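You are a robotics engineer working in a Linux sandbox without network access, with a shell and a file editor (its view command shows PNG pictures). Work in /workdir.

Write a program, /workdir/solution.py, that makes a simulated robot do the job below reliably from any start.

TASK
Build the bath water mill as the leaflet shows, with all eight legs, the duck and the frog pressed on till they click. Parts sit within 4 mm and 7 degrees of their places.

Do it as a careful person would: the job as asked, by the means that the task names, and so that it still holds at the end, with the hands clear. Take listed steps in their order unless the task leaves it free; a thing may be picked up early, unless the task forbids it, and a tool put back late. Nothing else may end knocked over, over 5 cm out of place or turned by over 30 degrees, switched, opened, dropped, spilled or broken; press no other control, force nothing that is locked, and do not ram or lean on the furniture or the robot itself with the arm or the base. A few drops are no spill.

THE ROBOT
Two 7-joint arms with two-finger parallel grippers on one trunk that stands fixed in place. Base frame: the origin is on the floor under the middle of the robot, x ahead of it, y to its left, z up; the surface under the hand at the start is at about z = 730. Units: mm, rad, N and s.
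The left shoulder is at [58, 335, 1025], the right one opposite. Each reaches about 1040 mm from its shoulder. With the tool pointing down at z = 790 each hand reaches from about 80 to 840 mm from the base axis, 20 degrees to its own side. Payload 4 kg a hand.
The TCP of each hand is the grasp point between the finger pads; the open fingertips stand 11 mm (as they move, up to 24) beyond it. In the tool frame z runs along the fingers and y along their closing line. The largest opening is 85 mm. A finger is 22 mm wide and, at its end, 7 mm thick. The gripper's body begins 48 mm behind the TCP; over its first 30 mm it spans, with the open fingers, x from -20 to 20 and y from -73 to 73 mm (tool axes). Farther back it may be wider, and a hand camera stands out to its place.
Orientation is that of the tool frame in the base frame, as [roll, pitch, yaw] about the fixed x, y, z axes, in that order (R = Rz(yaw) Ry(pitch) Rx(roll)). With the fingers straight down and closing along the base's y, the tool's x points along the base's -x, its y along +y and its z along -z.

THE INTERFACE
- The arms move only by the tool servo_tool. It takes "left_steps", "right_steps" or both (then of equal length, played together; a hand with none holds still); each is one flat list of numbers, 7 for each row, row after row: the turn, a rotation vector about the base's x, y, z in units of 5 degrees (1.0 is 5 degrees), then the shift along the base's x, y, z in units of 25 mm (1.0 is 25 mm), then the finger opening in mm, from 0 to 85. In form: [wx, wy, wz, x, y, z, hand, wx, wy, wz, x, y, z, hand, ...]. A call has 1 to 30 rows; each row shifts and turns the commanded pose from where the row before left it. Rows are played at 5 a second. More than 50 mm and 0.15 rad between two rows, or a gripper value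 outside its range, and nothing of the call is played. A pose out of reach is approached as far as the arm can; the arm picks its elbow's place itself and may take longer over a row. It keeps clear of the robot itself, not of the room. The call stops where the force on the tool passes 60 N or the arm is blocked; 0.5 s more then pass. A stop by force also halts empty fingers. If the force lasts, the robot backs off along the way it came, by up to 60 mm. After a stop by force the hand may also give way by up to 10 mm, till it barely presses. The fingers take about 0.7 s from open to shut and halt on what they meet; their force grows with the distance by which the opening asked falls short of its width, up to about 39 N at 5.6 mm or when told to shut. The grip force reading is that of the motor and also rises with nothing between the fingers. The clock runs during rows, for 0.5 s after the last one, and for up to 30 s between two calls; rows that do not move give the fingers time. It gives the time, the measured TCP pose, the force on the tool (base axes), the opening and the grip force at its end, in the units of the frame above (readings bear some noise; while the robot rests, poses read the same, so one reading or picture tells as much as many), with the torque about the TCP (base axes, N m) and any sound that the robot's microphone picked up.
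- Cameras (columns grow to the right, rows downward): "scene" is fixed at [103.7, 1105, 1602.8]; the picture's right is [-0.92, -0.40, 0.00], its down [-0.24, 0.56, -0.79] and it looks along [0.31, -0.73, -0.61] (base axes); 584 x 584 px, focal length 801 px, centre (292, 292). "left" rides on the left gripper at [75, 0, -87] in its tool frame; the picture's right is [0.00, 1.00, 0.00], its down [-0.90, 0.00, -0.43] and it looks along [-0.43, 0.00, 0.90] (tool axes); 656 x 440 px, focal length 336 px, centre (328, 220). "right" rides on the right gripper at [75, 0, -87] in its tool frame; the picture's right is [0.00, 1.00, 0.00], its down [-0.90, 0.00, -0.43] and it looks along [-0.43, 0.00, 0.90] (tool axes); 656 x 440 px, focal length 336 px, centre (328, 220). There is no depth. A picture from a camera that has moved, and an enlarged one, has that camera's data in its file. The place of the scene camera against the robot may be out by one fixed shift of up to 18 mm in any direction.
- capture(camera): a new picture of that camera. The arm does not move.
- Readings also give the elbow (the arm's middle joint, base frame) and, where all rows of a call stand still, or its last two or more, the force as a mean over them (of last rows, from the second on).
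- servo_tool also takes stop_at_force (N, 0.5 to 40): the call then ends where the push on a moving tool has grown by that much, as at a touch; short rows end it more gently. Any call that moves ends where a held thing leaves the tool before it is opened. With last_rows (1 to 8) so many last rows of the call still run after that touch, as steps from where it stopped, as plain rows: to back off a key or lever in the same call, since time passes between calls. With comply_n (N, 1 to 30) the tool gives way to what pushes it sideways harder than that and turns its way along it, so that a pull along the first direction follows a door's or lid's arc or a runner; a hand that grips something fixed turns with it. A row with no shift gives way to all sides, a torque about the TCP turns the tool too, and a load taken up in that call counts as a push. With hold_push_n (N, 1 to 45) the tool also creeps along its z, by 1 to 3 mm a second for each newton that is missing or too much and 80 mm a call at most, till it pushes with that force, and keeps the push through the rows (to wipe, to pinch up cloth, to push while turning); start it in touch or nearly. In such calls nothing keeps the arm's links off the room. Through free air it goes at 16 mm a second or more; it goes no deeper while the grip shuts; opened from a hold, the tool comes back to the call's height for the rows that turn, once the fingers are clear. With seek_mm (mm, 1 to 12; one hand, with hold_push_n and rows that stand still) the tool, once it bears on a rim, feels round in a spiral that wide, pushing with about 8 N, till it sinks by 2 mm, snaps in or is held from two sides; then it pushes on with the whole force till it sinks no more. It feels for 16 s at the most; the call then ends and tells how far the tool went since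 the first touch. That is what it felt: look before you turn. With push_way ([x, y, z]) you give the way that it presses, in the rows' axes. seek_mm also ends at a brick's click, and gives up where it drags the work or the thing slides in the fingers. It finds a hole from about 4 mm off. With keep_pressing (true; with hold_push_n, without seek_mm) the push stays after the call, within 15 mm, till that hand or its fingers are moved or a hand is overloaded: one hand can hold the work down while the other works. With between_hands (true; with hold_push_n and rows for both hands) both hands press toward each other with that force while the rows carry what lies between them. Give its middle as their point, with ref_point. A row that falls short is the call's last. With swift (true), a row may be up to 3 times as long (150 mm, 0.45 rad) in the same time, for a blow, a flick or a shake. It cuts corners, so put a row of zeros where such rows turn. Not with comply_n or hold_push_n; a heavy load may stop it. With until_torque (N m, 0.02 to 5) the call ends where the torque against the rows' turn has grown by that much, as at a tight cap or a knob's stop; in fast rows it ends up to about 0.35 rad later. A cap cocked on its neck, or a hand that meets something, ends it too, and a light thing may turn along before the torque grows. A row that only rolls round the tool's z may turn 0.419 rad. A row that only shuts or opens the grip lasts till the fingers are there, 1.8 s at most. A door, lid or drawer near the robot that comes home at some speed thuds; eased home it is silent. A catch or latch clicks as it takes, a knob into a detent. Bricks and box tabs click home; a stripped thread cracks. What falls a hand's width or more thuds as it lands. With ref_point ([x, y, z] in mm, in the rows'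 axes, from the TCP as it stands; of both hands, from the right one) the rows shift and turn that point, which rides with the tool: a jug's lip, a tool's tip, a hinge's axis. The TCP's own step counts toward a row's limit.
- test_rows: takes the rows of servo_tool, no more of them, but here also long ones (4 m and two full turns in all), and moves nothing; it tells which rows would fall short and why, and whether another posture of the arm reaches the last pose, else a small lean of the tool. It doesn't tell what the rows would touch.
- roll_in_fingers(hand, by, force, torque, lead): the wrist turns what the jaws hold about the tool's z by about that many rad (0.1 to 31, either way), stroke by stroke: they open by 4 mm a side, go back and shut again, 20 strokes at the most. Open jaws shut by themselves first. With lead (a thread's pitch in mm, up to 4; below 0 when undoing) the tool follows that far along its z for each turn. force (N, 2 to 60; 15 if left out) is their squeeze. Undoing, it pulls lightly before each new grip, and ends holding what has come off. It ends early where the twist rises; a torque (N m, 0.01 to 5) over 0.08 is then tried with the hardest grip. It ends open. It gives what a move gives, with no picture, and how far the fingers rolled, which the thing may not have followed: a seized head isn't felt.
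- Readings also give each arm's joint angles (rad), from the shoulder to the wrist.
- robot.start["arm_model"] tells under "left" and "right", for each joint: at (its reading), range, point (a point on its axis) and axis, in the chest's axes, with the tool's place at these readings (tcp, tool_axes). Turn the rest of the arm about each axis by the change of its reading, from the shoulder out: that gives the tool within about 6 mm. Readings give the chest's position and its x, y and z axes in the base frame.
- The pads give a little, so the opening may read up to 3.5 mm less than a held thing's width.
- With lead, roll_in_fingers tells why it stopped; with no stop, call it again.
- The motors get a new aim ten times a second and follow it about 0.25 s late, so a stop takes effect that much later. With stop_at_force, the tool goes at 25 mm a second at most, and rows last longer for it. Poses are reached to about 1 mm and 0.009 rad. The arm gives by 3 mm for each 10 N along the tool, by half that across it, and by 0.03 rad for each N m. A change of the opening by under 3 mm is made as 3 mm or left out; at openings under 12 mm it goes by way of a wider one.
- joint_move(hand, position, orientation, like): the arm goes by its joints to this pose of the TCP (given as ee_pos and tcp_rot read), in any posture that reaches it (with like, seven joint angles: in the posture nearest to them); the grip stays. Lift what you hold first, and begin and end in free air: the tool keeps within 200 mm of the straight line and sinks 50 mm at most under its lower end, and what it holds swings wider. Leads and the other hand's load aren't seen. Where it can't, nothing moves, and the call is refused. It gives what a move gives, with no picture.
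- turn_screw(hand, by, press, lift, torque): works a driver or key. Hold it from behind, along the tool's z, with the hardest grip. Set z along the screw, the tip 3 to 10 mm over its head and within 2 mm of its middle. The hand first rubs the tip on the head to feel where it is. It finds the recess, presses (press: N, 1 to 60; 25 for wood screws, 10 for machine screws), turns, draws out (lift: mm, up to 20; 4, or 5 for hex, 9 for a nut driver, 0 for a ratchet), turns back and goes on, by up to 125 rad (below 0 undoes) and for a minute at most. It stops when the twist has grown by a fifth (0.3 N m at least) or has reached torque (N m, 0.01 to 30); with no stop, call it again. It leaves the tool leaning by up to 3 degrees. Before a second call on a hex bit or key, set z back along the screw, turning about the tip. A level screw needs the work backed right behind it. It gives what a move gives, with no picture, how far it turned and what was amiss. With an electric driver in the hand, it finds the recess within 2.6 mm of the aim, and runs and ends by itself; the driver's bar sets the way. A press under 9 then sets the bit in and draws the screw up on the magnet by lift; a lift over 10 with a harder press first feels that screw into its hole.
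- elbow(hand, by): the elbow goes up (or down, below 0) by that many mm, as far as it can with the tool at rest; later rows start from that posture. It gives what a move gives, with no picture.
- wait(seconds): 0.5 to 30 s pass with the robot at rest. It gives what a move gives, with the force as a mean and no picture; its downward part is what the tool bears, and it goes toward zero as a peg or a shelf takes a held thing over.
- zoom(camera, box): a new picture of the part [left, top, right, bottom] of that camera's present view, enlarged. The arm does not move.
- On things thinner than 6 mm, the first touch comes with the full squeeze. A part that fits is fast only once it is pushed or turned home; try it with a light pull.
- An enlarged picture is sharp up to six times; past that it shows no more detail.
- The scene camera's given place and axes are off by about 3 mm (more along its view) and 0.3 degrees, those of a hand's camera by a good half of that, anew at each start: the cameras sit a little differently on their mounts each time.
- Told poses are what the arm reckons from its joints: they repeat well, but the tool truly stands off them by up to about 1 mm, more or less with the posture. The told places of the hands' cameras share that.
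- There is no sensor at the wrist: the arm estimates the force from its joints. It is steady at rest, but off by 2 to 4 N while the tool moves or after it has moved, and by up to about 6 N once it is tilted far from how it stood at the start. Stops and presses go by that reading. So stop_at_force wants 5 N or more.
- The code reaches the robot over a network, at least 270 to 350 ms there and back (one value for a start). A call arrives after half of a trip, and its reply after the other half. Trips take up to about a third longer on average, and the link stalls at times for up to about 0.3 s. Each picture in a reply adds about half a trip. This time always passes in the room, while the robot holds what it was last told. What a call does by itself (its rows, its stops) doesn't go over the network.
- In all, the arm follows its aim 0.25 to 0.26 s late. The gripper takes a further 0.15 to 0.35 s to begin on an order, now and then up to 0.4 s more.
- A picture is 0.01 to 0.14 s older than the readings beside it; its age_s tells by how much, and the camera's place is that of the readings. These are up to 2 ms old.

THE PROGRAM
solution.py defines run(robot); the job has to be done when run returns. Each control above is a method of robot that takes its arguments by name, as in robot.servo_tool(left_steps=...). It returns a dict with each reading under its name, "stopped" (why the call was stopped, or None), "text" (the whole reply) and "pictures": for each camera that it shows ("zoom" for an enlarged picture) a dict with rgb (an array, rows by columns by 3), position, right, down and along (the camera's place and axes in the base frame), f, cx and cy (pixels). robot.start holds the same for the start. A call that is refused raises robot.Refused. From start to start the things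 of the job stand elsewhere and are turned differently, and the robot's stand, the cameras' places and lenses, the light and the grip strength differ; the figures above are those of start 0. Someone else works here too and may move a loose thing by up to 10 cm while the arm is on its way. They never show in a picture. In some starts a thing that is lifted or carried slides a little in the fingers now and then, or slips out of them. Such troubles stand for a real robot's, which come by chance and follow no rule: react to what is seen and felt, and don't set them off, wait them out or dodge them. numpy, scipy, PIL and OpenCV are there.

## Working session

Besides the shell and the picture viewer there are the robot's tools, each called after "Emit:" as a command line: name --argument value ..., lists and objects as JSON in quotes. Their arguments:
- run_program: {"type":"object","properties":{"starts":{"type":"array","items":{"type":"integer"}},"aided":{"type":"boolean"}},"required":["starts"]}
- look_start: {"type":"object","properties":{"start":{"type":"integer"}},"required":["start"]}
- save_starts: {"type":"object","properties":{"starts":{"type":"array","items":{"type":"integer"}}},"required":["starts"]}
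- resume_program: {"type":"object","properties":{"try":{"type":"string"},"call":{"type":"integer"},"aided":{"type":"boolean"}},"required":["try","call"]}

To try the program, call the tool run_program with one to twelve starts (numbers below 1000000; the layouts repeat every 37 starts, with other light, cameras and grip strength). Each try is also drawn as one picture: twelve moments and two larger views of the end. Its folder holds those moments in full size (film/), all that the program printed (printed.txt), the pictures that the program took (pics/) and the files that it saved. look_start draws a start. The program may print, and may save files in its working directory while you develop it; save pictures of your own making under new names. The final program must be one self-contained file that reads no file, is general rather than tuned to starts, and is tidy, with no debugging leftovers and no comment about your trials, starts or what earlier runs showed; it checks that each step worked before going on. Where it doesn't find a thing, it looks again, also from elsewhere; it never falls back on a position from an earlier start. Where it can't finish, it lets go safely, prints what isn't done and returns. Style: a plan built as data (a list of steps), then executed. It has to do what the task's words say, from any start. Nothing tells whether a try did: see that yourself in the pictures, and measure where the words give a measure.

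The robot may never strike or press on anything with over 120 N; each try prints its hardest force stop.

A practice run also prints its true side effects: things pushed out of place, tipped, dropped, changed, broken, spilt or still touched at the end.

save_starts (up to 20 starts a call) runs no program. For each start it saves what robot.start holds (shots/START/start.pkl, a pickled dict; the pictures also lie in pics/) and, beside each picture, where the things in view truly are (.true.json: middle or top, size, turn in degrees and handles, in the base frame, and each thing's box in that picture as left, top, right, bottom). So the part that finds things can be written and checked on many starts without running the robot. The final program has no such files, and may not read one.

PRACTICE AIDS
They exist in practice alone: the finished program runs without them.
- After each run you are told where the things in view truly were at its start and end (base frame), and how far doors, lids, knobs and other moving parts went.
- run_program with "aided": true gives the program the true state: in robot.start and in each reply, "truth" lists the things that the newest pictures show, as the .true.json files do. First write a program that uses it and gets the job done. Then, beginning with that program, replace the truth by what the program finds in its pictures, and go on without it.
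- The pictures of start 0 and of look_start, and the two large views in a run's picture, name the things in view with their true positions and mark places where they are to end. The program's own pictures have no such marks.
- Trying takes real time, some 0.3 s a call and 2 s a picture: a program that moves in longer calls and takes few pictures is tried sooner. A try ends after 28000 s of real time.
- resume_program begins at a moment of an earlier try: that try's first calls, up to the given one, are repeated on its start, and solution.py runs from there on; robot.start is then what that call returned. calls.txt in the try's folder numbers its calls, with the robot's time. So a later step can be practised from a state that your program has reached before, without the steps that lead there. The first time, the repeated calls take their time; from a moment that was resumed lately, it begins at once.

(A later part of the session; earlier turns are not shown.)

```bash
cd /workdir && cat src/46* src/50* src/60*
```

```text
# ---------------------------------------------------------------- one hand

DOWN = np.diag([-1.0, 1, -1])
ARMS_APART, HEADROOM, WIDE = 170, 80, 85


class Mishap(Exception):
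    """Something went otherwise than planned."""


class Lost(Mishap):
    """Things are not where they were."""


class Refusal(Mishap):
    """The robot would not make a move."""


class Hand:
    def __init__(self, robot, side, readings):
        self.robot, self.side, self.readings = robot, side, readings
        self.sign = 1 if side == 'left' else -1
        self.chain = Chain(readings['arm_model'][side], pose(readings['chest position'], np.array(readings['chest axes']).T))
        first = readings['pictures'][side]
        self.mount, self.gain, self.lens = camera_mount(first), wood_gain([first]), first
        self.opening, self.gap, self.held, self.grip, self.first_grip = WIDE, None, None, None, None
        self.other, self.post, self.post_bones, self.bias, self.shunned = None, None, None, None, []

    def read(self, name):
        return np.array(self.readings[f'{self.side}_{name}'])

    @property
    def tool(self):
        return pose(self.read('ee_pos'), Rotation.from_euler('xyz', self.read('tcp_rot')).as_matrix())

    @property
    def width(self):
        return round(float(self.read('grip_width')))

    @property
    def bones(self):
        return self.chain.bones(self.tool, self.read('elbow'))

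    @property
    def body(self):
        """The hand's skin, with what it holds."""
        own = hand_skin(5 * round(self.width / 5))
        if self.held is None:
            return own
        load = apply(self.grip, self.held.shape.skin)
        return Skin(np.r_[own.points, load], np.r_[own.coarseness, np.full(len(load), 3)])

    def ease(self, tools, headroom=HEADROOM):
        """How awkward each tool pose is (inf: out of reach), and the best swivel for it."""
        q, room, elbows = self.chain.postures(tools)
        higher, more_room, _ = self.chain.postures(shifted(tools, headroom * EZ))
        room = np.minimum(room, more_room) * (np.abs(higher - q).max(-1) < 1.2) * (elbows[..., 2] > TABLE + 230)
        cost = np.where(room > 0.08, 0.12 / np.clip(room, 0.08, 0.6) - 0.2, np.inf) + 0.3 * (SWIVELS + 0.6 * self.sign) ** 2
        rows, swivel = np.arange(len(tools)), cost.argmin(1)
        cost, bones = cost[rows, swivel], self.chain.bones(tools, elbows[rows, swivel])
        cost[bones[:, 6:, 0].min(1) < 160] = np.inf
        if self.other.post is not None:
            cost[separation(bones, self.other.post_bones) < ARMS_APART + 20] = np.inf
        for tool in self.shunned:
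            far, askew = apart(tools, tool)
            cost += 3 * ((far < 20) & (askew < 20))
        return cost, swivel

    def call(self, control, **arguments):
        try:
            reply = getattr(self.robot, control)(**arguments)
        except self.robot.Refused as refusal:
            raise Refusal(f'{control} was refused: {refusal}') from None
        self.readings.update(reply)
        if self.held is not None:
            self.held.pose = self.tool @ self.grip
            self.held.clicked |= any('heard' in line and 'snap' in line for line in reply['text'].splitlines())
            if self.width < 8 and not self.held.clicked:
                lost, self.held = self.held, None
                lost.pose = None
                raise Mishap(f'the {lost.kind.name} slipped out')
        return reply

    def play(self, steps, **options):
        """Plays rows of a turn (rad) and a shift (mm); tells whether all of them ran."""
        rows = np.c_[steps / np.repeat([np.radians(5), 25], 3), np.full(len(steps), self.opening)]
        return not any(self.call('servo_tool', **{f'{self.side}_steps': rows[i:i + 30].ravel().tolist()}, **options)['stopped']
                       for i in range(0, len(rows), 30))

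    def glide(self, goal, pace=25, guard=None):
        """Goes straight to a pose, by pace mm a row; tells whether it did so without a touch of guard N."""
        here = self.tool
        step = np.r_[log_rot(goal[:3, :3] @ here[:3, :3].T), goal[:3, 3] - here[:3, 3]]
        count = int(max(np.linalg.norm(step[:3]) / 0.08, np.linalg.norm(step[3:]) / pace)) + 1
        return self.play(np.tile(step / count, (count, 1)), **({'stop_at_force': guard} if guard else {}))

    def go(self, goal, pace=25, guard=None):
        """Glides to a pose that ought to be free."""
        free = self.glide(goal, pace, guard)
        if free and max(apart(self.tool, goal)) > 2:
            free = self.glide(goal, pace, guard)
        if not free or max(apart(self.tool, goal)) > 5:
            self.shunned.append(goal)
            raise Mishap(f'the {self.side} hand fell short')

    def rise(self, mm, pace=15):
        self.glide(shifted(self.tool, mm * EZ), pace)

    def swing(self, path):
        """Follows a line of postures to its end: by the joints, in shorter pieces if that is refused, at last by rows."""
        tool = self.chain.forward(path[-1])[0]
        try:
            reply = self.call('joint_move', hand=self.side, position=tool[:3, 3].tolist(), like=path[-1].tolist(),
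                              orientation=Rotation.from_matrix(tool[:3, :3]).as_euler('xyz').tolist())
        except Refusal:
            if len(path) < 4:
                return self.go(tool)
            for half in np.array_split(path, 2):
                self.swing(half)
        else:
            if reply['stopped']:
                raise Mishap(f'the {self.side} arm was stopped: {reply["stopped"]}')

    def fingers(self, opening):
        if min(opening, WIDE) != self.opening:
            self.opening = float(min(opening, WIDE))
            self.play(np.zeros((1, 6)))
            self.play(np.zeros((2, 6)))

    def press(self, newtons, **options):
        self.play(np.zeros((9, 6)), hold_push_n=newtons, push_way=[0, 0, -1], **options)

    def ease_off(self, unloaded):
        """Rises till the tool hardly presses, given what the upward force read in free air."""
        for _ in range(3):
            push = self.read('ft_force')[2] - unloaded
            if push > 5:
                self.rise(0.35 * push, 4)

    def picture(self, at=None, radius=None):
        """A new picture, and where the hands are; with at, it is enlarged to show that radius round this point."""
        control, arguments = 'capture', {}
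        if at is not None:
            local, size = point(inverse(self.tool @ self.mount), at), np.array(self.lens['rgb'].shape[1::-1])
            scale = self.lens['f'] / max(local[2], 1)
            half = size * max(radius * scale / size[1], 0.11)
            if half[1] < 0.45 * size[1]:
                middle = np.clip(local[:2] * scale + (self.lens['cx'], self.lens['cy']), half, size - half)
                control, arguments = 'zoom', {'box': np.r_[middle - half, middle + half].tolist()}
        picture = self.call(control, camera=self.side, **arguments)['pictures']['zoom' if arguments else self.side]
        return dict(picture, hands=[([s for s, _ in gripper(hand.width)], hand.tool) for hand in (self, self.other)])

    def view(self, at=None, radius=None):
        return self.view_of(self.picture(at, radius))

    def view_of(self, picture):
        view = View(picture, camera_of(picture) @ inverse(MOUNT) @ self.mount, self.gain)
        view.hands = [s for solids, tool in picture['hands'] for s in silhouettes(solids, tool, view)]
        return view


def separation(bones, others):
    return np.linalg.norm(bones[..., None, :] - others, axis=-1).min((-1, -2))


def viewpoints(target, distances, slopes, headings=np.arange(0, 360, 30), rolls=np.arange(0, 360, 45)):
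    """Tool poses whose camera looks at the target, from these slopes off the vertical; at roll 0 the camera is underneath."""
    distance, slope, azimuth, roll = grid(distances, slopes, headings, rolls).T
    rot = turn(EZ, azimuth) @ turn(EY, slope) @ turn(EZ, roll + 90) @ DOWN
    return pose(target - distance[:, None] * rot[:, :, 2], rot) @ inverse(MOUNT)


# ---------------------------------------------------------------- choosing grasps

Move = namedtuple('Move', 'cost hand thing grasp width gap rest')
STEEPEST, TIGHTEST, REGRASP = 68, 1.4, 3.0
PICK_GAPS, RELEASE_GAP = (10, 7, 4.5, 2.5), 4


def grasp_costs(hands, relief, poses, twins, grasps, gaps=(RELEASE_GAP,), askew=12):
    """What it costs each hand to hold a part at each pose by each grasp; the best twin and finger gap for that."""
    tools = poses[:, None, None] @ (twins[:, None] @ grasps.pose)
    shape, tools = tools.shape[:3], tools.reshape(-1, 4, 4)
    tilt, roll = angle(tools[:, :3, 2], -EZ), np.abs(90 - angle(tools[:, :3, 1], EZ))
    cost, gap = np.full((len(hands), len(tools)), np.inf), np.zeros(len(tools))
    some = np.flatnonzero((tilt < STEEPEST) & (roll < askew))
    for part in np.array_split(some, len(some) // 3000 + 1):
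        cost[:, part] = [hand.ease(tools[part])[0] + 0.7 * (tilt[part] / 45) ** 2 + roll[part] / 20 for hand in hands]
    widths = np.broadcast_to(grasps.width, shape).ravel()
    for width in np.unique(widths):
        some = np.flatnonzero((widths == width) & np.isfinite(cost).any(0))
        fitting = [min(g, (WIDE - width) / 2) for g in gaps]
        room = np.array([relief.clearance(tools[some], hand_skin(width, g)) for g in fitting])
        best = room.max(0)
        cost[:, some] += np.where(best >= TIGHTEST, 1.5 * (ROOMY / np.maximum(best, TIGHTEST) - 1), np.inf)
        gap[some] = np.array(fitting)[room.argmax(0)]
    cost = cost.reshape(-1, *shape) + grasps.cost / 2
    return cost.min(2), cost.argmin(2), gap.reshape(shape)


def free_spots(relief, table, count):
    """Flat places on the table with much room round them, well away from its edge and from each other."""
    points = grid(np.arange(280, 760, 10), np.arange(-560, 561, 10), [TABLE])
    points[:, 2] = relief.height(points)
    points = points[(beyond(table.planes, points) < -55) & (points[:, 2] < TABLE + 10)]
    room = np.full(len(points), 110.0)
    for radius in range(100, 0, -5):
        step = relief.height(points[:, None] + lathe([(radius, 0)], sides=48)) - points[:, 2:]
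        room[(step.max(1) > (1.5 if radius < 35 else 10)) | ((step.min(1) < -1.5) & (radius < 35))] = radius
    worth, chosen = np.where(room >= 35, room - 0.12 * np.linalg.norm(points[:, :2] - (480, 0), axis=1), -np.inf), []
    while len(chosen) < count and np.isfinite(worth).any():
        chosen.append(points[worth.argmax()])
        worth[np.linalg.norm(points - chosen[-1], axis=1) < 110] = -np.inf
    return chosen


def rest_poses(kind, relief, table):
    """Poses in which a part can be left at free spots."""
    poses, axis = [], HANDLING[kind].axis
    for spot, rest in itertools.product(free_spots(relief, table, 6), HANDLING[kind].rests):
        alike = len(kind.twins) > 2 and abs(rest @ axis)[2] > 0.99
        for rot in turn(EZ, np.arange(0, 1 if alike else 360, 30)) @ rest:
            poses.append(pose(spot - np.r_[(rot @ kind.shape.middle)[:2], (kind.shape.corners @ rot[2]).min()], rot))
    poses = np.reshape(poses, (-1, 4, 4))
    body = Skin(kind.shape.skin, np.full(len(kind.shape.skin), 2))
    return poses[relief.clearance(shifted(poses, 5 * EZ), body) > 4]


class Options:
    """The ways to move one loose part: straight to a seat, or to a rest from which it can get there."""

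    def __init__(self, hands, relief, thing):
        self.hands, self.thing, self.kind = hands, thing, thing.kind
        self.grasps, self.level = HANDLING[thing.kind].grasps, levelling(thing.kind, thing.pose)
        self.picks, self.twins, self.gaps = self.costs(relief, (thing.pose @ self.level)[None], PICK_GAPS)

    def costs(self, relief, poses, gaps=(RELEASE_GAP,)):
        askew = 28 if HANDLING[self.kind].axis is None else 12
        return grasp_costs(self.hands, relief, poses, self.kind.twins, self.grasps, gaps, askew)

    def seating(self, relief, seat):
        return np.where(self.grasps.firm, self.costs(relief, (seat @ self.level)[None])[0], np.inf)

    def best(self, onward, rests=(None,)):
        """The cheapest move, given what it costs to go on with each hand, destination and grasp; or None."""
        total = self.picks + onward
        if not np.isfinite(total).any():
            return None
        hand, place, grasp = np.unravel_index(total.argmin(), total.shape)
        twin = self.twins[hand, 0, grasp]
        return Move(total.min(), self.hands[hand], self.thing, self.level @ self.kind.twins[twin] @ self.grasps.pose[grasp],
                    self.grasps.width[grasp], self.gaps[0, twin, grasp], rests[place])

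    def direct(self, relief, seat):
        return self.best(self.seating(relief, seat))

    def by_rest(self, relief, table, seat=None):
        """A move to a rest; with a seat, to one from which at most three more moves lead there."""
        if not np.isfinite(self.picks).any():
            return None
        rests = rest_poses(self.kind, relief, table)
        holding = self.costs(relief, rests)[0]
        togo = np.where(rests[:, 2, 2] > 0.99, 0.0, 1.0)
        if seat is not None:
            togo = (holding + self.seating(relief, seat)).min((0, 2))
            for _ in range(2):
                onward = (holding + togo[:, None]).min(1, keepdims=True, initial=np.inf)
                togo = np.minimum(togo, (holding + onward).min((0, 2)) + 2 * REGRASP)
        return self.best(holding + togo[:, None] + REGRASP, rests @ inverse(self.level))


# ---------------------------------------------------------------- the table as the robot knows it

CONTENTS = [LEAFLET, BASE, LEG_BOARD, WHEEL_BOARD, DECK, ORANGE_WHEEL, PINK_WHEEL, BEAM, BEAM, HOPPER, HOPPER, DUCK,
            *[RED_LEG] * 4, *[GREEN_LEG] * 4, FROG]
SURVEY_HEIGHT, HOVERS = 995, np.array([25, 50, 80, 110, 140, 180, 230])


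class Bench:
    """Keeps track of all things, looks at them, and moves the hands through free air."""

    def __init__(self, robot):
        readings = dict(robot.start)
        self.hands = [Hand(robot, side, readings) for side in ('left', 'right')]
        self.hands[0].other, self.hands[1].other = self.hands[1], self.hands[0]
        self.things = [Thing(kind) for kind in CONTENTS]
        self.base, self.table, self.surveys = self.things[CONTENTS.index(BASE)], None, 0

    def known(self, *without):
        return [t for t in self.things if t.pose is not None and t not in without]

    def loose(self):
        return [t for t in self.known() if t.kind in HANDLING and t.step is None]

    def built(self):
        return [self.base] + [t for t in self.things if t.step is not None]

    def relief(self, *without):
        return Relief(self.known(*without, *(hand.held for hand in self.hands)))

    def put_mill(self, where):
        change = where @ inverse(self.base.pose)
        for thing in self.built():
            thing.pose = change @ thing.pose
        self.base.pose = where

    # -- moving

    def hovers(self, hand, relief, tool, like):
        """Free ways out from a tool pose, up or up and back: (length, pose, the posture there nearest to like)."""
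        found = [(0, tool, like)]
        for way, extra in ((EZ, 0), (unit(EZ - 1.5 * tool[:3, 2] * (1, 1, 0)), 20)):
            tools = shifted(tool, np.outer(HOVERS, way))
            postures, room, _ = hand.chain.postures(tools)
            nearest = (np.abs(postures - like).sum(-1) + 99 * (room < 0.05)).argmin(1)
            free = np.minimum.accumulate(relief.clearance(shifted(tool, np.outer(np.arange(0, 231, 5), way)), hand.body))
            found += [(mm + extra, tools[i], postures[i, k]) for i, (mm, k) in enumerate(zip(HOVERS, nearest))
                      if room[i, k] > 0.05 and np.abs(postures[i, k] - like).max() < 1.2
                      and (not extra or (way[2] < 0.98 and free[mm // 5] >= free[0]))]
        return found

    def route(self, hand, relief, tool, posture, goal):
        """The lowest way up, across by the joints and down to a pose: (pose to rise to, postures across), or None."""
        postures, room, _ = hand.chain.postures(goal[None])
        swivel, body = hand.ease(goal[None], 0)[1][0], hand.body
        ends = self.hovers(hand, relief, goal, postures[0, swivel]) if room[0, swivel] > 0.05 else []
        pairs = itertools.product(self.hovers(hand, relief, tool, posture), ends)
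        for (_, above, start), (_, _, end) in sorted(pairs, key=lambda pair: pair[0][0] + pair[1][0]):
            path = np.linspace(start, end, int(np.abs(end - start).max() / 0.05) + 2)
            tools, elbows, _ = hand.chain.forward(path)
            bones = hand.chain.bones(tools, elbows)
            if (separation(bones, hand.other.bones).min() > ARMS_APART - 20 and bones[:, 6:, 0].min() > 130
                    and relief.clearance(shifted(tools, -15 * EZ), body).min() > 4):
                return above, path
        return None

    def routes(self, hand, goal):
        """One route to a pose, or else two by way of a place high up."""
        relief, here = self.relief(), (hand.tool, hand.read('joint angles'))
        direct = self.route(hand, relief, *here, goal)
        if direct:
            return [direct]
        places = grid((480, 380), (0, -130, 130), [1060]) + goal[1, 3] * EY
        for via in [*pose(places, goal[:3, :3]), pose((430, 280 * hand.sign, 1080), DOWN)]:
            first = self.route(hand, relief, *here, via)
            second = first and self.route(hand, relief, hand.chain.forward(first[1][-1])[0], first[1][-1], goal)
            if second:
                return [first, second]
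        raise Mishap(f'no free way for the {hand.side} hand')

    def travel(self, hand, goal, guard=None):
        """Takes a hand to a pose, from above."""
        try:
            for above, path in self.routes(hand, goal):
                if apart(hand.tool, above)[0] > 5:
                    hand.glide(above)
                for piece in np.array_split(path[1:], int(np.abs(path[-1] - path[0])[:6].max() / 0.9) + 1):
                    hand.swing(piece)
        except Mishap:
            hand.shunned.append(goal)
            raise
        hand.go(goal, guard=guard)

    def choose_posts(self):
        """Each hand's post is off to its side, from where its camera sees the mill."""
        for hand in self.hands:
            tools = viewpoints(self.base.middle + 70 * EZ, (480, 560, 640), (52, 60), hand.sign * np.arange(85, 126, 10), (0,))
            outward = hand.sign * tools[:, 1, 3]
            hand.other.post, kept = None, hand.other.post
            cost, swivel = hand.ease(tools, 0)
            hand.other.post = kept
            cost += np.abs(outward - 430) / 60 + 9 * (self.relief().clearance(shifted(tools, -60 * EZ), hand_skin(WIDE)) < 4)
            k = cost.argmin()
            hand.post, hand.bias = tools[k], None
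            hand.post_bones = hand.chain.bones(tools[k], hand.chain.postures(tools[k:k + 1])[2][0, swivel[k]])

    def park(self, hand):
        if max(apart(hand.tool, hand.post)) > 8:
            self.travel(hand, hand.post)
        if hand.held is None:
            hand.fingers(WIDE)

    # -- looking

    def overview(self):
        """Pictures from a lattice of places high over the table, a little elsewhere each time."""
        free = [hand for hand in self.hands if hand.held is None]
        dx, dy = [(0, 0), (-50, 70), (40, -60)][self.surveys % 3]
        columns = (450, 150) if len(free) == 2 else (400, 140, -80)
        places = [(x, y) for k, x in enumerate((310, 460, 610)) for y in (columns if k % 2 == 0 else columns[::-1])]
        views = []
        for hand in self.hands:
            if self.surveys:
                self.park(hand)
            else:
                hand.go(pose((450, 450 * hand.sign, SURVEY_HEIGHT + 20), DOWN), 45)
        for hand in free:
            pictures = []
            for x, y in places:
                goal = pose((x + dx, (y + dy) * hand.sign, SURVEY_HEIGHT), DOWN)
                if self.surveys and not pictures:
                    self.travel(hand, goal)
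                hand.glide(goal, 45)
                pictures.append(hand.picture())
            if self.surveys:
                self.park(hand)
            else:
                hand.gain = wood_gain(pictures)
                hand.glide(pose((450, 450 * hand.sign, SURVEY_HEIGHT + 20), DOWN), 45)
            views += map(hand.view_of, pictures)
        self.surveys += 1
        return views

    def take_stock(self, views):
        """Finds again what was known, and searches for the rest."""
        votes = Votes(views, 92 + max([t.middle[2] - TABLE for t in self.built()[1:]], default=0))
        self.table = self.table or votes.table()
        votes.keep_over(self.table)
        held = [hand.held for hand in self.hands]
        for thing in self.things:
            if thing.step is None and thing not in held:
                self.locate(thing, views, votes)
            if thing.pose is not None:
                votes.strike_out(thing)
        for thing in self.loose():
            if thing not in held:
                thing.pose = refine(thing.kind, thing.pose, views, self.known(thing), COARSE[2:]).pose

    def locate(self, thing, views, votes):
        kind, found = thing.kind, None
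        others = self.known(thing) if thing is not self.base else self.known(*self.built())
        if thing.pose is not None:
            found = refine(kind, thing.pose, views, self.known(thing))
            if found.count < 30 or (kind not in HANDLING and thing is not self.base):
                return
        if found is None or found.share < 0.7 * kind.sure:
            again = search(kind, votes, views, others)
            found = again if found is None or found.share < kind.sure / 2 or (again and again.share > found.share) else found
        if thing is self.base and thing.pose is not None:
            if found:
                self.put_mill(front_forward(found.pose, views))
        else:
            thing.pose = found and (front_forward(found.pose, views) if thing is self.base else found.pose)

    def survey(self):
        """Looks over the whole table, again from elsewhere while something is missing."""
        for _ in range(3):
            self.take_stock(self.overview())
            if self.base.pose is None:
                self.surveys = 0
                continue
            self.choose_posts()
            if all(t.pose is not None for t in self.things if t.kind in HANDLING):
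                return

    def inspect(self, thing, hand=None):
        """Looks closely at a loose thing and its neighbours from two sides."""
        middle, views = thing.middle, []
        hand = hand or self.hands[int(middle[1] < 0)]
        tools = viewpoints(middle, [190 + thing.shape.reach], (26, 38))
        sights = unit((tools @ MOUNT)[:, :3, 3] - middle)
        rays = middle + sights[:, None] * np.arange(20, 200, 6)[:, None]
        cost = 4.0 * (self.relief(thing).height(rays) > rays[..., 2]).any(1)
        for _ in range(2):
            k = self.face(hand, tools, cost)
            views.append(hand.view(middle, thing.shape.reach + 35))
            cost += 9 * (angle(sights, sights[k]) < 45)
        near = sorted((t for t in self.loose() if np.linalg.norm(t.middle - middle) < thing.shape.reach + 35),
                      key=lambda t: t is thing)
        for each in near:
            found = refine(each.kind, each.pose, views, self.known(each))
            if found.share > 0.6 * each.kind.sure and found.count > 40:
                each.pose = found.pose
            elif each is thing:
                thing.pose = None
                raise Mishap(f'the {thing.kind.name} is not where it was')

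    def watch(self, hand):
        """The mill as this hand's camera and that of the other, at its post, see it; both views are brought into
        line. While the hand is empty it has the better view, and sets the other camera's bias."""
        mill, observer = self.built(), hand.other
        middle = self.base.middle + (max(t.middle[2] for t in mill) - TABLE + 25) / 2 * EZ
        views = [hand.view(), observer.view(middle, 145)]
        views[1].shift(0 if observer.bias is None else observer.bias)
        rigid = [t for t in mill if t.step is None or t.step.clicks]
        shape, others = joined([(t.shape, inverse(self.base.pose) @ t.pose) for t in rigid]), self.known(*rigid)
        start = shifted(self.base.pose, (TABLE - self.base.pose[2, 3]) * EZ)
        found = fit(shape, start, views[1:], others, FLAT)
        if hand.held is None:
            found = fit(shape, found.pose, views, others, FLAT, COARSE[1:], slack=(0.5, 3 if observer.bias is None else 1))
        else:
            found = fit(shape, found.pose, views, others, FLAT, FINE, slack=(0.7, 0.4), depth=0.004)
        if found.share < 0.45:
            raise Lost('the mill is not where it was')
        views[1].shift(found.drifts[0] - found.drifts[1])
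        for view, doubt in zip(views, found.doubts):
            view.doubt = doubt + 0.15 ** 2 * np.eye(3)
        if hand.held is None:
            observer.bias = (0 if observer.bias is None else observer.bias) + found.drifts[0] - found.drifts[1]
        self.put_mill(shifted(found.pose, found.drifts[0]))
        return views

    def face(self, hand, tools, extra=0):
        """Goes to the handiest of some viewpoints; tells which."""
        cost, swivel = hand.ease(tools, 0)
        cost += np.where(self.relief().clearance(shifted(tools, -25 * EZ), hand_skin(WIDE)) > 4, extra, np.inf)
        postures = hand.chain.postures(tools)[0][np.arange(len(tools)), swivel]
        k = np.argmin(cost + 0.6 * np.abs(postures - hand.read('joint angles')).max(1))
        self.park(hand.other)
        self.travel(hand, tools[k])
        return k

    def look_at_mill(self, hand):
        self.face(hand, viewpoints(self.base.middle + 30 * EZ, (290, 350), (15, 30)))
        return self.watch(hand)
```

```bash
cd /workdir && cat dev/footer.py dev/world.py dev/w3.py dev/lg.sh dev/show.py dev/ed.py dev/rec.py dev/lib.py
```

```text
# ================= DEV ONLY
import contextlib,sys,time,pickle,traceback,os
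np.set_printoptions(suppress=True,precision=1,linewidth=200)
_S={'n':0,'pic':0,'t':0,'truth':[],'rec':[],'call':0}
def _log(*a): print(f"[{_S['t']:.0f} c{_S['call']}]",*a,flush=True)
_call=Hand.call
def _c(self,control,**k):
    _S['call']+=1
    try: r=getattr(self.robot,control)
    except Exception: raise
    class W:
        Refused=self.robot.Refused
    rob=self.robot; box={}
    def f(**kk):
        try: box['r']=r(**kk)
        except rob.Refused as e: _log('REFUSED',self.side,control,str(e)[:80],self.read('joint angles').round(2).tolist(),np.round(kk.get('like',[]),2).tolist(),self.tool[:3,3],np.round(kk.get('position',[]))); _S['call']-=0; raise
        return box['r']
    w=W(); setattr(w,control,f); self.robot=w
    try: return _call(self,control,**k)
    finally:
        self.robot=rob; r=box.get('r')
        if r:
            _S['t']=r.get('time',_S['t'])
            if r.get('truth'):
                _S['truth']=r['truth']
                for t in r['truth']:
                    for nm in('frog','duck','base'):
                        if nm in t['name']: _S[nm]=(_S['call'],t)
            for p in r['pictures'].values(): _S['pic']+=1; p['idx']=_S['call']
            extra=[l for l in r['text'].split('\n') if not l.startswith(('left_','right_','chest','time'))]
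            if control not in('capture','zoom') and (r['stopped'] or 'seek_mm' in k or any('heard' in l or 'reach' in l or 'short' in l for l in extra)):
                _log('   !',self.side,control,str(r['stopped'])[:70],' / '.join(l for l in extra if not l.startswith(('stopped','left joints','right joints')))[:120],self.tool[:3,3],self.read('ft_force'))
Hand.call=_c
_vo=Hand.view_of
def _v(self,p):
    v=_vo(self,p); v.idx=p.get('idx'); v.gain=self.gain; v.hs=[(round(float(2*abs(s[0].corners[:,1]).min())),t) for s,t in p['hands']]; return v
Hand.view_of=_v
_fit=fit
def _true(shape,where):
    c=point(where,shape.middle); T=[t for t in _S['truth'] if np.linalg.norm(t['centre']-c)<25]
    if not T: return ''
    t=min(T,key=lambda t:np.linalg.norm(t['centre']-c)); return f"true[{t['name'][-8:]}] d={c-t['centre']} tilt={t.get('tilt')} yaw={t.get('yaw')}"
def _save(tag,shape,start,f,views,others):
    ims=[]
    for v,d in zip(views,list(f.drifts)+[np.zeros(3)]*3):
        im=np.clip(v.rgb,0,255).astype('u1').copy()
        for u in v.pixels(outline(shape,shifted(f.pose,d),v,v.covers(others))[0]): cv2.circle(im,(int(u[0]*16),int(u[1]*16)),14,(255,0,255),-1,cv2.LINE_AA,4)
        ims.append(im)
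    if ims: cv2.imwrite(f"f{_S['call']:04d}_{tag}{len(_S['rec'])%10}.jpg",np.hstack(ims)[...,::-1],[1,85])
    _S['rec'].append(dict(call=_S['call'],tag=tag,kind=next((k.name for k in CONTENTS if k.shape is shape),None),start=start,pose=f.pose,views=[(v.idx,v.camera,v.gain,v.hs) for v in views],others=[(t.kind.name,t.pose) for t in others],table=_S.get('table')))
def fit(shape,start,views,others=(),*a,**k):
    f=_fit(shape,start,views,others,*a,**k); who=sys._getframe(1).f_code.co_name
    if who=='watch' and len(views)==1: return f
    if who=='measure' and a[1][0]==14:
        if f.share<=_S['sh']+.1: return f
        who='measureSLID'
    _S['sh']=f.share
    if who in('measure','measureSLID','watch','check','confirm'):
        _log(f'   {who} {f.share:.2f}/{f.count} mv={point(f.pose,shape.middle)-point(start,shape.middle)} rot={np.degrees(log_rot(f.pose[:3,:3]@start[:3,:3].T))}',np.array(f.drifts).ravel() if who=='watch' else _true(shape,f.pose))
        _save(who,shape,start,f,views,others)
    return f
_refine=refine
def refine(kind,where,views,others,*a,**k):
    f=_refine(kind,where,views,others,*a,**k); who=sys._getframe(1).f_code.co_name
    if who=='inspect' or (who=='confirm' and f.share>_S['sh']+.1):
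        _log(f'   {who}-refine {kind.name} {f.share:.2f}/{f.count} mv={point(f.pose,kind.shape.middle)-point(where,kind.shape.middle)} turn={apart(where@kind.twins,f.pose)[1].min():.0f} z={f.pose[:3,2].round(2).tolist()}',_true(kind.shape,f.pose))
        _save(who+kind.name[:3],kind.shape,where,f._replace(drifts=[]),views,others)
    return f
def _wrap(cls,name,say):
    f=getattr(cls,name)
    def g(self,*a,**k):
        r=f(self,*a,**k); m=say(self,r,*a,**k)
        if m: _log(m)
        return r
    setattr(cls,name,g)
_pu=Job.pick_up
def _p(s,m):
    _log(f"MOVE {s.to_do()[0].kind.name}: {m.hand.side} {m.thing.kind.name} at {m.thing.middle} z{m.thing.pose[2,2]:.1f} cost {m.cost:.1f} w{m.width} gap {m.gap} tilt {angle((m.thing.pose@m.grasp)[:3,2],-EZ):.0f} lean {angle(m.grasp[:3,2],-EZ):.0f} rest {None if m.rest is None else (m.rest[:3,3].round().tolist(),float(round(m.rest[2,2],1)))}")
    _S['table']=s.table.corners; return _pu(s,m)
Job.pick_up=_p
_wrap(Hand,'fingers',lambda s,r,o:o==0 and f"   shut {s.read('grip_width')} F {s.read('ft_force')}")
_wrap(Hand,'press',lambda s,r,n,**k:f"   press {n} {k} clicked={s.held.clicked} at {s.tool[:3,3]} F {s.read('ft_force')}")
def _chk(s,r,h,t,st):
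    p=[x for x in _S['rec'] if x['call']==_S['call'] and x['tag']=='check'][0]['pose']
    return f"{'DONE' if t.step else 'DOUBT'} {t.kind.name} local {(inverse(s.base.pose)@p)[:3,3]} err {np.array(apart(nearest_twin(t.kind,s.seat(st),p),p))} todo {len(s.to_do())} cpu {time.process_time():.0f} real {time.time()-_S['t0']:.0f}"
_wrap(Job,'check',_chk)
_wrap(Job,'tidy_mill',lambda s,m,st: (st not in s.to_do()) and f'BOOKED {st.kind.name}')
_wrap(Bench,'routes',lambda s,r,h,g: len(r)>1 and '   via')
_wrap(Bench,'take_stock',lambda s,r,v:'STOCK '+' '.join(f"{t.kind.name[:3]}:{'NONE' if t.pose is None else t.middle.round().astype(int).tolist()}" for t in s.things))
_lg=Job.let_go
def _l(self,hand):
    _log('   let go at',hand.tool[:3,3],'F',hand.read('ft_force'),'part',(inverse(self.base.pose)@hand.held.pose)[:3,3]); return _lg(self,hand)
Job.let_go=_l
_wd=Job.withdraw
def _w(s):
    if not s.to_do() and _S['truth']:
        c0=_S['call']; out=[]
        for kind in (DUCK,FROG):
            t=next(t for t in s.things if t.kind is kind)
            for k in range(2):
                if _S.get(kind.name,(0,))[0]>c0: break
                with contextlib.suppress(Mishap):
                    h=s.hands[int(t.middle[1]<0)]; a=heading(-s.base.pose[:3,1])
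                    s.face(h,viewpoints(t.middle+(-s.base.pose[:3,1]*30 if kind is FROG else 0),(150,190),(20,40,55),a+np.array([-90,-45,0,45,90]) if k else a+np.array([-90,90,180]))); h.view(); h.view(t.middle,30)
            if _S.get(kind.name,(0,))[0]>c0:
                tr=_S[kind.name][1]; out.append(f"{kind.name} yaw err {(tr['yaw']-_S['base'][1]['yaw']+180)%360-180} z {tr['centre'][2]}")
        _log('TRUTH',' '.join(out))
    _wd(s)
Job.withdraw=_w
_run=run
def run(robot):
    _S['t0']=time.time()
    with open('log.txt','w') as f, contextlib.redirect_stdout(f):
        try: _run(robot)
        except Exception: traceback.print_exc(file=f)
        _log('END real',round(time.time()-_S['t0']))
    pickle.dump(_S['rec'],open('rec.pkl','wb'))
    L=open('log.txt').read().split('\n')
    print(sum('DONE' in l for l in L),'done;',' '.join(l for l in L if l.startswith(('Step','Stopped','Trace','The mill')))[:300],*[l.split('TRUTH')[1] for l in L if 'TRUTH' in l],L[-2])
import os
from rec import *
class FR:
    Refused=ValueError
    def __init__(s,n): s.start=pickle.load(open(f'/workdir/shots/{n}/start.pkl','rb'))
def job_at(run,call,tag=''):
    R=Rec(run); n=int(R.d.split('start')[1]); r=R.get(call,tag)[-1]; b=Job(FR(n),PLAN)
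    for name,T in r['others']+[(r['kind'],r['pose'])]:
        t=next(t for t in b.things if t.kind.name==name and t.pose is None); t.pose=T
    b.me=t
    for st in PLAN:
        for t in b.loose():
            if t.kind is st.kind and apart(b.seat(st),t.pose)[0]<4: t.step=st; break
    f=f'/workdir/tmp/world{n}.pkl'
    b.table=solid(WOOD,pickle.load(open(f,'rb'))[1] if os.path.exists(f) else r['table']); b.choose_posts()
    for h in b.hands: place(h,h.post)
    return b
def place(h,T):
    c,s=h.ease(T[None],0); q,_,e=h.chain.postures(T[None]); s=s[0]
    h.readings.update({f'{h.side}_ee_pos':T[:3,3],f'{h.side}_tcp_rot':Rotation.from_matrix(T[:3,:3]).as_euler('xyz'),f'{h.side}_joint angles':q[0,s],f'{h.side}_elbow':e[0,s]})
from world import *
for run,call in (('013_start0',798),('012_start2',946),('012_start2',976)):
    b=job_at(run,call); t=b.me; st=PLAN[-1]; print(t.pose[2].round(2))
    for k in range(5):
        t0=time.time(); m=b.choose(st,[t])
        if not m: print('none'); break
        T=t.pose@m.grasp
        print(m.hand.side,round(m.cost,1),m.width,m.gap,'tilt',angle(T[:3,2],-EZ).round(),'lean',angle(m.grasp[:3,2],-EZ).round(),None if m.rest is None else (m.rest[:3,3],m.rest[2,2].round()),round(time.time()-t0,1))
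        if m.rest is None: break
        t.pose=m.rest
#!/bin/bash
# lg.sh run from to  (call numbers) [grep -v pattern]
f=$(ls -d /workdir/runs/$1*)/log.txt
awk -v a=$2 -v b=$3 '{ if (match($0,/ c[0-9]+\]/)) c=substr($0,RSTART+2,RLENGTH-3)+0; if (c>=a && c<=b) print }' $f | grep -Ev "${4:-^$}" | sed -E 's/^\[[0-9]+ c([0-9]+)\] */\1 /; s/true\[[^]]*\] //; s/\[ +/[/g; s/ +/ /g; s/\. / /g; s/\.\]/]/g; s/stopped in row ([0-9]+) \([a-z]+ hand\): the force on the tool changed by[^[]*/touch row \1 /' | cut -c1-${W:-170}
import sys,glob,cv2,numpy as np
d=sys.argv[1]; d=glob.glob(f'/workdir/runs/{d}*')[0]
fs=[f for a in sys.argv[2:] for f in sorted(glob.glob(f'{d}/f{int(a.split(":")[0]):04d}_{a.split(":")[1] if ":" in a else ""}*.jpg'))]
ims=[]
for f in fs:
    im=cv2.imread(f)
    for i in range(0,im.shape[1],656):
        p=im[:,i:i+656].copy(); cv2.putText(p,f.split('/')[-1][1:-4],(5,20),0,.6,(255,255,255),2); ims.append(p)
c=3 if len(ims) not in(1,2,4) else 2; c=min(c,len(ims))
while len(ims)%c: ims.append(ims[0]*0)
S=np.vstack([np.hstack(ims[i:i+c]) for i in range(0,len(ims),c)])
if c==3: S=cv2.resize(S,None,fx=.8,fy=.8,interpolation=cv2.INTER_AREA)
cv2.imwrite('/workdir/tmp/a.png',S)
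def sub(f,a,b,n=None):
    f='/workdir/'+f; s=open(f).read(); assert a in s,(f,a); open(f,'w').write(s.replace(a,b) if n is None else s.replace(a,b,n))
def cut(f,a,b,new=''):
    f='/workdir/'+f; s=open(f).read(); i=s.index(a); j=s.index(b,i+1); open(f,'w').write(s[:i]+new+s[j:])
from lib import *
KN={k.name:k for k in CONTENTS}
class Rec:
    def __init__(s,run):
        s.d=glob.glob(f'/workdir/runs/{run}*')[0]; s.r=pickle.load(open(s.d+'/rec.pkl','rb'))
        s.calls=[l.split() for l in open(s.d+'/calls.txt') if l[0].isdigit()]
        pc=[int(c[0]) for c in s.calls if c[3] in('capture','zoom')]
        fs=sorted((f for f in glob.glob(s.d+'/pics/*.png') if not f.split('/')[-1].startswith('000_')),key=lambda f:int(f.split('/')[-1].split('_')[0]))
        s.files=dict(zip(pc,fs))
    def views(s,r):
        out=[]
        for i,c,g,hs in r['views']:
            v=View(load(s.files[i]),c,g); v.hands=[x for w,t in hs for x in silhouettes([a for a,_ in gripper(w)],t,v)]; out.append(v)
        return out
    def others(s,r): return [Thing(KN[n],T) for n,T in r['others']]
    def get(s,call,tag=''): return [r for r in s.r if r['call']==call and r['tag'].startswith(tag)]
import sys,time; sys.path.insert(0,'/workdir/dev')
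from util import *
for f in sorted(glob.glob('/workdir/src/*.py')): exec(compile(open(f).read(),f,'exec'))
np.set_printoptions(suppress=True,precision=2,linewidth=180)
PAL=np.array([(90,90,90),(90,60,40),(190,160,110),(255,0,0),(255,130,220),(255,130,0),(255,255,0),(0,220,0),(0,200,200),(0,0,255),(255,255,255),(0,0,0),(60,0,90)],'u1')
def mkview(p,gain,mount,w=85):
    tool=camera_of(p)@inverse(MOUNT); v=View(p,tool@mount,gain); return v
def survey_views(s):
    d=glob.glob(f'/workdir/runs/0[01][0-9]_start{s}/truth.json')[-1][:-10]; out=[]
    for h in('left','right'):
        fs=sorted(glob.glob(d+f'pics/*_{h}.png')); p0=load(fs[0]); g,m=wood_gain([load(f) for f in fs]),camera_mount(p0)
        out+=[mkview(load(f),g,m) for f in fs]
    tr={}
    for t in json.load(open(d+'truth.json')):
        for x in t: tr[(x['name'],*x['centre'])]=x
    return out,list(tr.values())
def draw(v,items,lab=False,others=()):
    im=(PAL[v.label[1:-1,1:-1]] if lab else np.clip(v.rgb,0,255).astype('u1')).copy()
    for sh,T in items:
        l,n,c=outline(sh,T,v,v.covers(others))
        for u in v.pixels(l): cv2.circle(im,(int(u[0]*16),int(u[1]*16)),12,(255,0,255),-1,cv2.LINE_AA,4)
    return im
def tile(ims,cols,out='/workdir/tmp/a.png',w=None):
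    if w: ims=[cv2.resize(i,(w,int(i.shape[0]*w/i.shape[1])),interpolation=cv2.INTER_AREA) for i in ims]
    H=max(i.shape[0] for i in ims);W=max(i.shape[1] for i in ims); S=np.zeros((H*((len(ims)+cols-1)//cols),W*cols,3),'u1')
    for k,i in enumerate(ims): S[k//cols*H:k//cols*H+i.shape[0],k%cols*W:k%cols*W+i.shape[1]]=i
    Image.fromarray(S).save(out)
def rpy(T): return Rotation.from_matrix(T[:3,:3]).as_euler('xyz',degrees=True).round(1)
```

```bash
cd /workdir && for n in 10 11 12 13 14 15 16 17 18; do echo "== $n"; grep -E "Step|Stopped|DOUBT|BOOKED|TRUTH|END|STOCK" runs/015_start$n/log.txt | cut -c1-150; done
```

```text
== 10
[43 c28] STOCK lea:[881, 29, 861] bas:[472, 21, 744] leg:[435, 320, 737] whe:[440, -282, 743] dec:[551, -276, 762] ora:[441, -199, 770] pin:[447, -305
[947 c514] BOOKED pink wheel
Step 8: the duck does not go onto its seat.
[1766 c979] TRUTH 
[1777 c982] END real 1198
== 11
[43 c28] STOCK lea:[1062, 158, 861] bas:[620, 94, 745] leg:[643, 376, 737] whe:[641, -219, 743] dec:[802, -279, 762] ora:[645, -137, 772] pin:[646, -2
[1403 c817] TRUTH duck yaw err 0.0 z 920.0
[1413 c820] END real 961
== 12
[44 c28] STOCK lea:[996, -6, 861] bas:[513, -67, 745] leg:[586, 219, 737] whe:[597, -361, 743] dec:[708, -361, 766] ora:[601, -278, 774] pin:[601, -38
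[1680 c926] TRUTH 
[1693 c931] END real 1077
== 13
[45 c28] STOCK lea:[925, 10, 861] bas:[451, -98, 745] leg:[487, 196, 737] whe:[495, -362, 743] dec:[670, -412, 759] ora:[499, -279, 775] pin:[499, -38
Step 6: the deck has moved.
Step 6: the deck is not where it was.
[1423 c749] STOCK lea:[925, 10, 861] bas:[451, -98, 746] leg:[487, 196, 737] whe:[495, -362, 743] dec:[726, -477, 750] ora:[413, -71, 813] pin:[496, -
[1858 c1010] TRUTH 
[1868 c1013] END real 1173
== 14
[44 c28] STOCK lea:[988, 76, 861] bas:[546, 90, 745] leg:[537, 371, 737] whe:[551, -209, 743] dec:[662, -210, 765] ora:[558, -126, 772] pin:[556, -233
Step 3: the beam is not where it was.
[511 c261] STOCK lea:[988, 76, 861] bas:[546, 90, 745] leg:[537, 371, 737] whe:[551, -209, 743] dec:[662, -210, 766] ora:[557, -126, 772] pin:[556, -2
[988 c532] BOOKED pink wheel
Step 5: no way to take a green leg.
[1167 c616] STOCK lea:[988, 76, 861] bas:[546, 90, 746] leg:[537, 371, 737] whe:[551, -209, 743] dec:[661, -210, 765] ora:[510, 120, 813] pin:[591, 98
Step 5: no way to take a green leg.
[1287 c663] STOCK lea:[988, 76, 861] bas:[546, 90, 745] leg:[537, 371, 737] whe:[551, -209, 743] dec:[662, -210, 764] ora:[511, 120, 812] pin:[592, 98
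Step 5: no way to take a green leg.
[1410 c710] STOCK lea:[988, 76, 861] bas:[547, 90, 745] leg:[537, 371, 737] whe:[551, -209, 743] dec:[661, -210, 765] ora:[511, 120, 812] pin:[592, 98
Step 5: no way to take a green leg.
[1531 c758] STOCK lea:[988, 76, 861] bas:[546, 90, 745] leg:[537, 371, 737] whe:[551, -209, 743] dec:[662, -210, 764] ora:[511, 120, 812] pin:[592, 98
Step 5: no way to take a green leg.
[1656 c805] STOCK lea:[988, 76, 861] bas:[547, 90, 744] leg:[537, 371, 737] whe:[551, -209, 743] dec:[662, -210, 765] ora:[511, 120, 811] pin:[592, 98
Step 5: no way to take a green leg.
[1779 c852] STOCK lea:[988, 76, 861] bas:[547, 89, 744] leg:[537, 371, 737] whe:[551, -209, 743] dec:[662, -210, 765] ora:[512, 120, 811] pin:[593, 98
Step 5: no way to take a green leg.
[1903 c900] STOCK lea:[988, 76, 861] bas:[546, 89, 744] leg:[537, 371, 737] whe:[551, -209, 743] dec:[662, -209, 764] ora:[511, 120, 811] pin:[592, 98
Step 5: no way to take a green leg.
[2026 c947] STOCK lea:[988, 76, 861] bas:[547, 90, 744] leg:[537, 371, 737] whe:[551, -209, 743] dec:[662, -210, 764] ora:[511, 120, 811] pin:[592, 98
Step 5: no way to take a green leg.
[2147 c993] STOCK lea:[988, 76, 861] bas:[547, 90, 744] leg:[537, 371, 737] whe:[551, -209, 743] dec:[661, -210, 765] ora:[512, 120, 811] pin:[593, 98
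Step 5: no way to take a green leg.
[2268 c1041] STOCK lea:[988, 76, 861] bas:[547, 90, 744] leg:[537, 371, 737] whe:[551, -209, 743] dec:[662, -210, 764] ora:[511, 120, 811] pin:[592, 9
Step 5: no way to take a green leg.
[2388 c1088] STOCK lea:[988, 76, 861] bas:[547, 90, 744] leg:[537, 371, 737] whe:[551, -209, 743] dec:[662, -210, 764] ora:[511, 120, 811] pin:[592, 9
Step 5: no way to take a green leg.
[2511 c1135] STOCK lea:[988, 76, 861] bas:[547, 89, 744] leg:[537, 371, 737] whe:[551, -209, 743] dec:[661, -210, 766] ora:[512, 120, 811] pin:[593, 9
Step 5: no way to take a green leg.
[2633 c1183] STOCK lea:[988, 76, 861] bas:[547, 90, 743] leg:[537, 371, 737] whe:[551, -209, 743] dec:[662, -210, 764] ora:[511, 120, 811] pin:[592, 9
Step 5: no way to take a green leg.
Stopped: the green leg would not go on.
[2663 c1195] END real 1366
== 15
[42 c28] STOCK lea:[1027, 134, 861] bas:[578, 3, 745] leg:[586, 320, 737] whe:[607, -269, 743] dec:[767, -322, 762] ora:[603, -186, 773] pin:[613, -29
Step 3: the beam slipped out.
[616 c321] STOCK lea:[1027, 134, 861] bas:[576, 3, 745] leg:[586, 320, 737] whe:[607, -269, 743] dec:[767, -322, 762] ora:[603, -186, 773] pin:[613, -
Step 4: the orange wheel has moved.
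Step 4: the orange wheel is not where it was.
[824 c421] STOCK lea:[1027, 134, 861] bas:[576, 3, 745] leg:[586, 320, 737] whe:[607, -269, 743] dec:[767, -321, 762] ora:[549, -187, 775] pin:[613, -
[1800 c997] TRUTH duck yaw err 1.0 z 920.0
[1807 c1000] END real 1139
== 16
[44 c28] STOCK lea:[971, -85, 861] bas:[545, -30, 746] leg:[536, 270, 737] whe:[573, -317, 743] dec:[683, -311, 765] ora:[558, -240, 774] pin:[579, -3
[979 c511] BOOKED pink wheel
[1634 c859] TRUTH 
[1643 c862] END real 1058
== 17
[44 c28] STOCK lea:[925, 59, 861] bas:[482, 36, 745] leg:[492, 330, 737] whe:[511, -249, 743] dec:[619, -229, 765] ora:[500, -167, 774] pin:[520, -271
[200 c68] STOCK lea:[925, 59, 861] bas:[482, 35, 745] leg:[492, 330, 737] whe:[511, -249, 743] dec:[620, -229, 765] ora:[501, -166, 772] pin:[520, -27
Step 7: the left arm was stopped: stopped (left hand): the held thing left the tool; the commanded pose is now the measured one.
Step 7: the hopper slipped out.
[1433 c702] STOCK lea:[925, 59, 861] bas:[479, 35, 746] leg:[492, 330, 737] whe:[511, -249, 743] dec:[474, 16, 888] ora:[515, 5, 813] pin:[434, 27, 81
[1998 c1000] TRUTH 
[2010 c1004] END real 1225
== 18
[43 c28] STOCK lea:[967, 112, 861] bas:[563, 32, 745] leg:[534, 322, 737] whe:[557, -253, 743] dec:[704, -327, 760] ora:[557, -169, 773] pin:[520, -28
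Step 3: the beam has moved.
Step 3: the beam has moved.
[1893 c1051] TRUTH 
[1910 c1054] END real 1218
```

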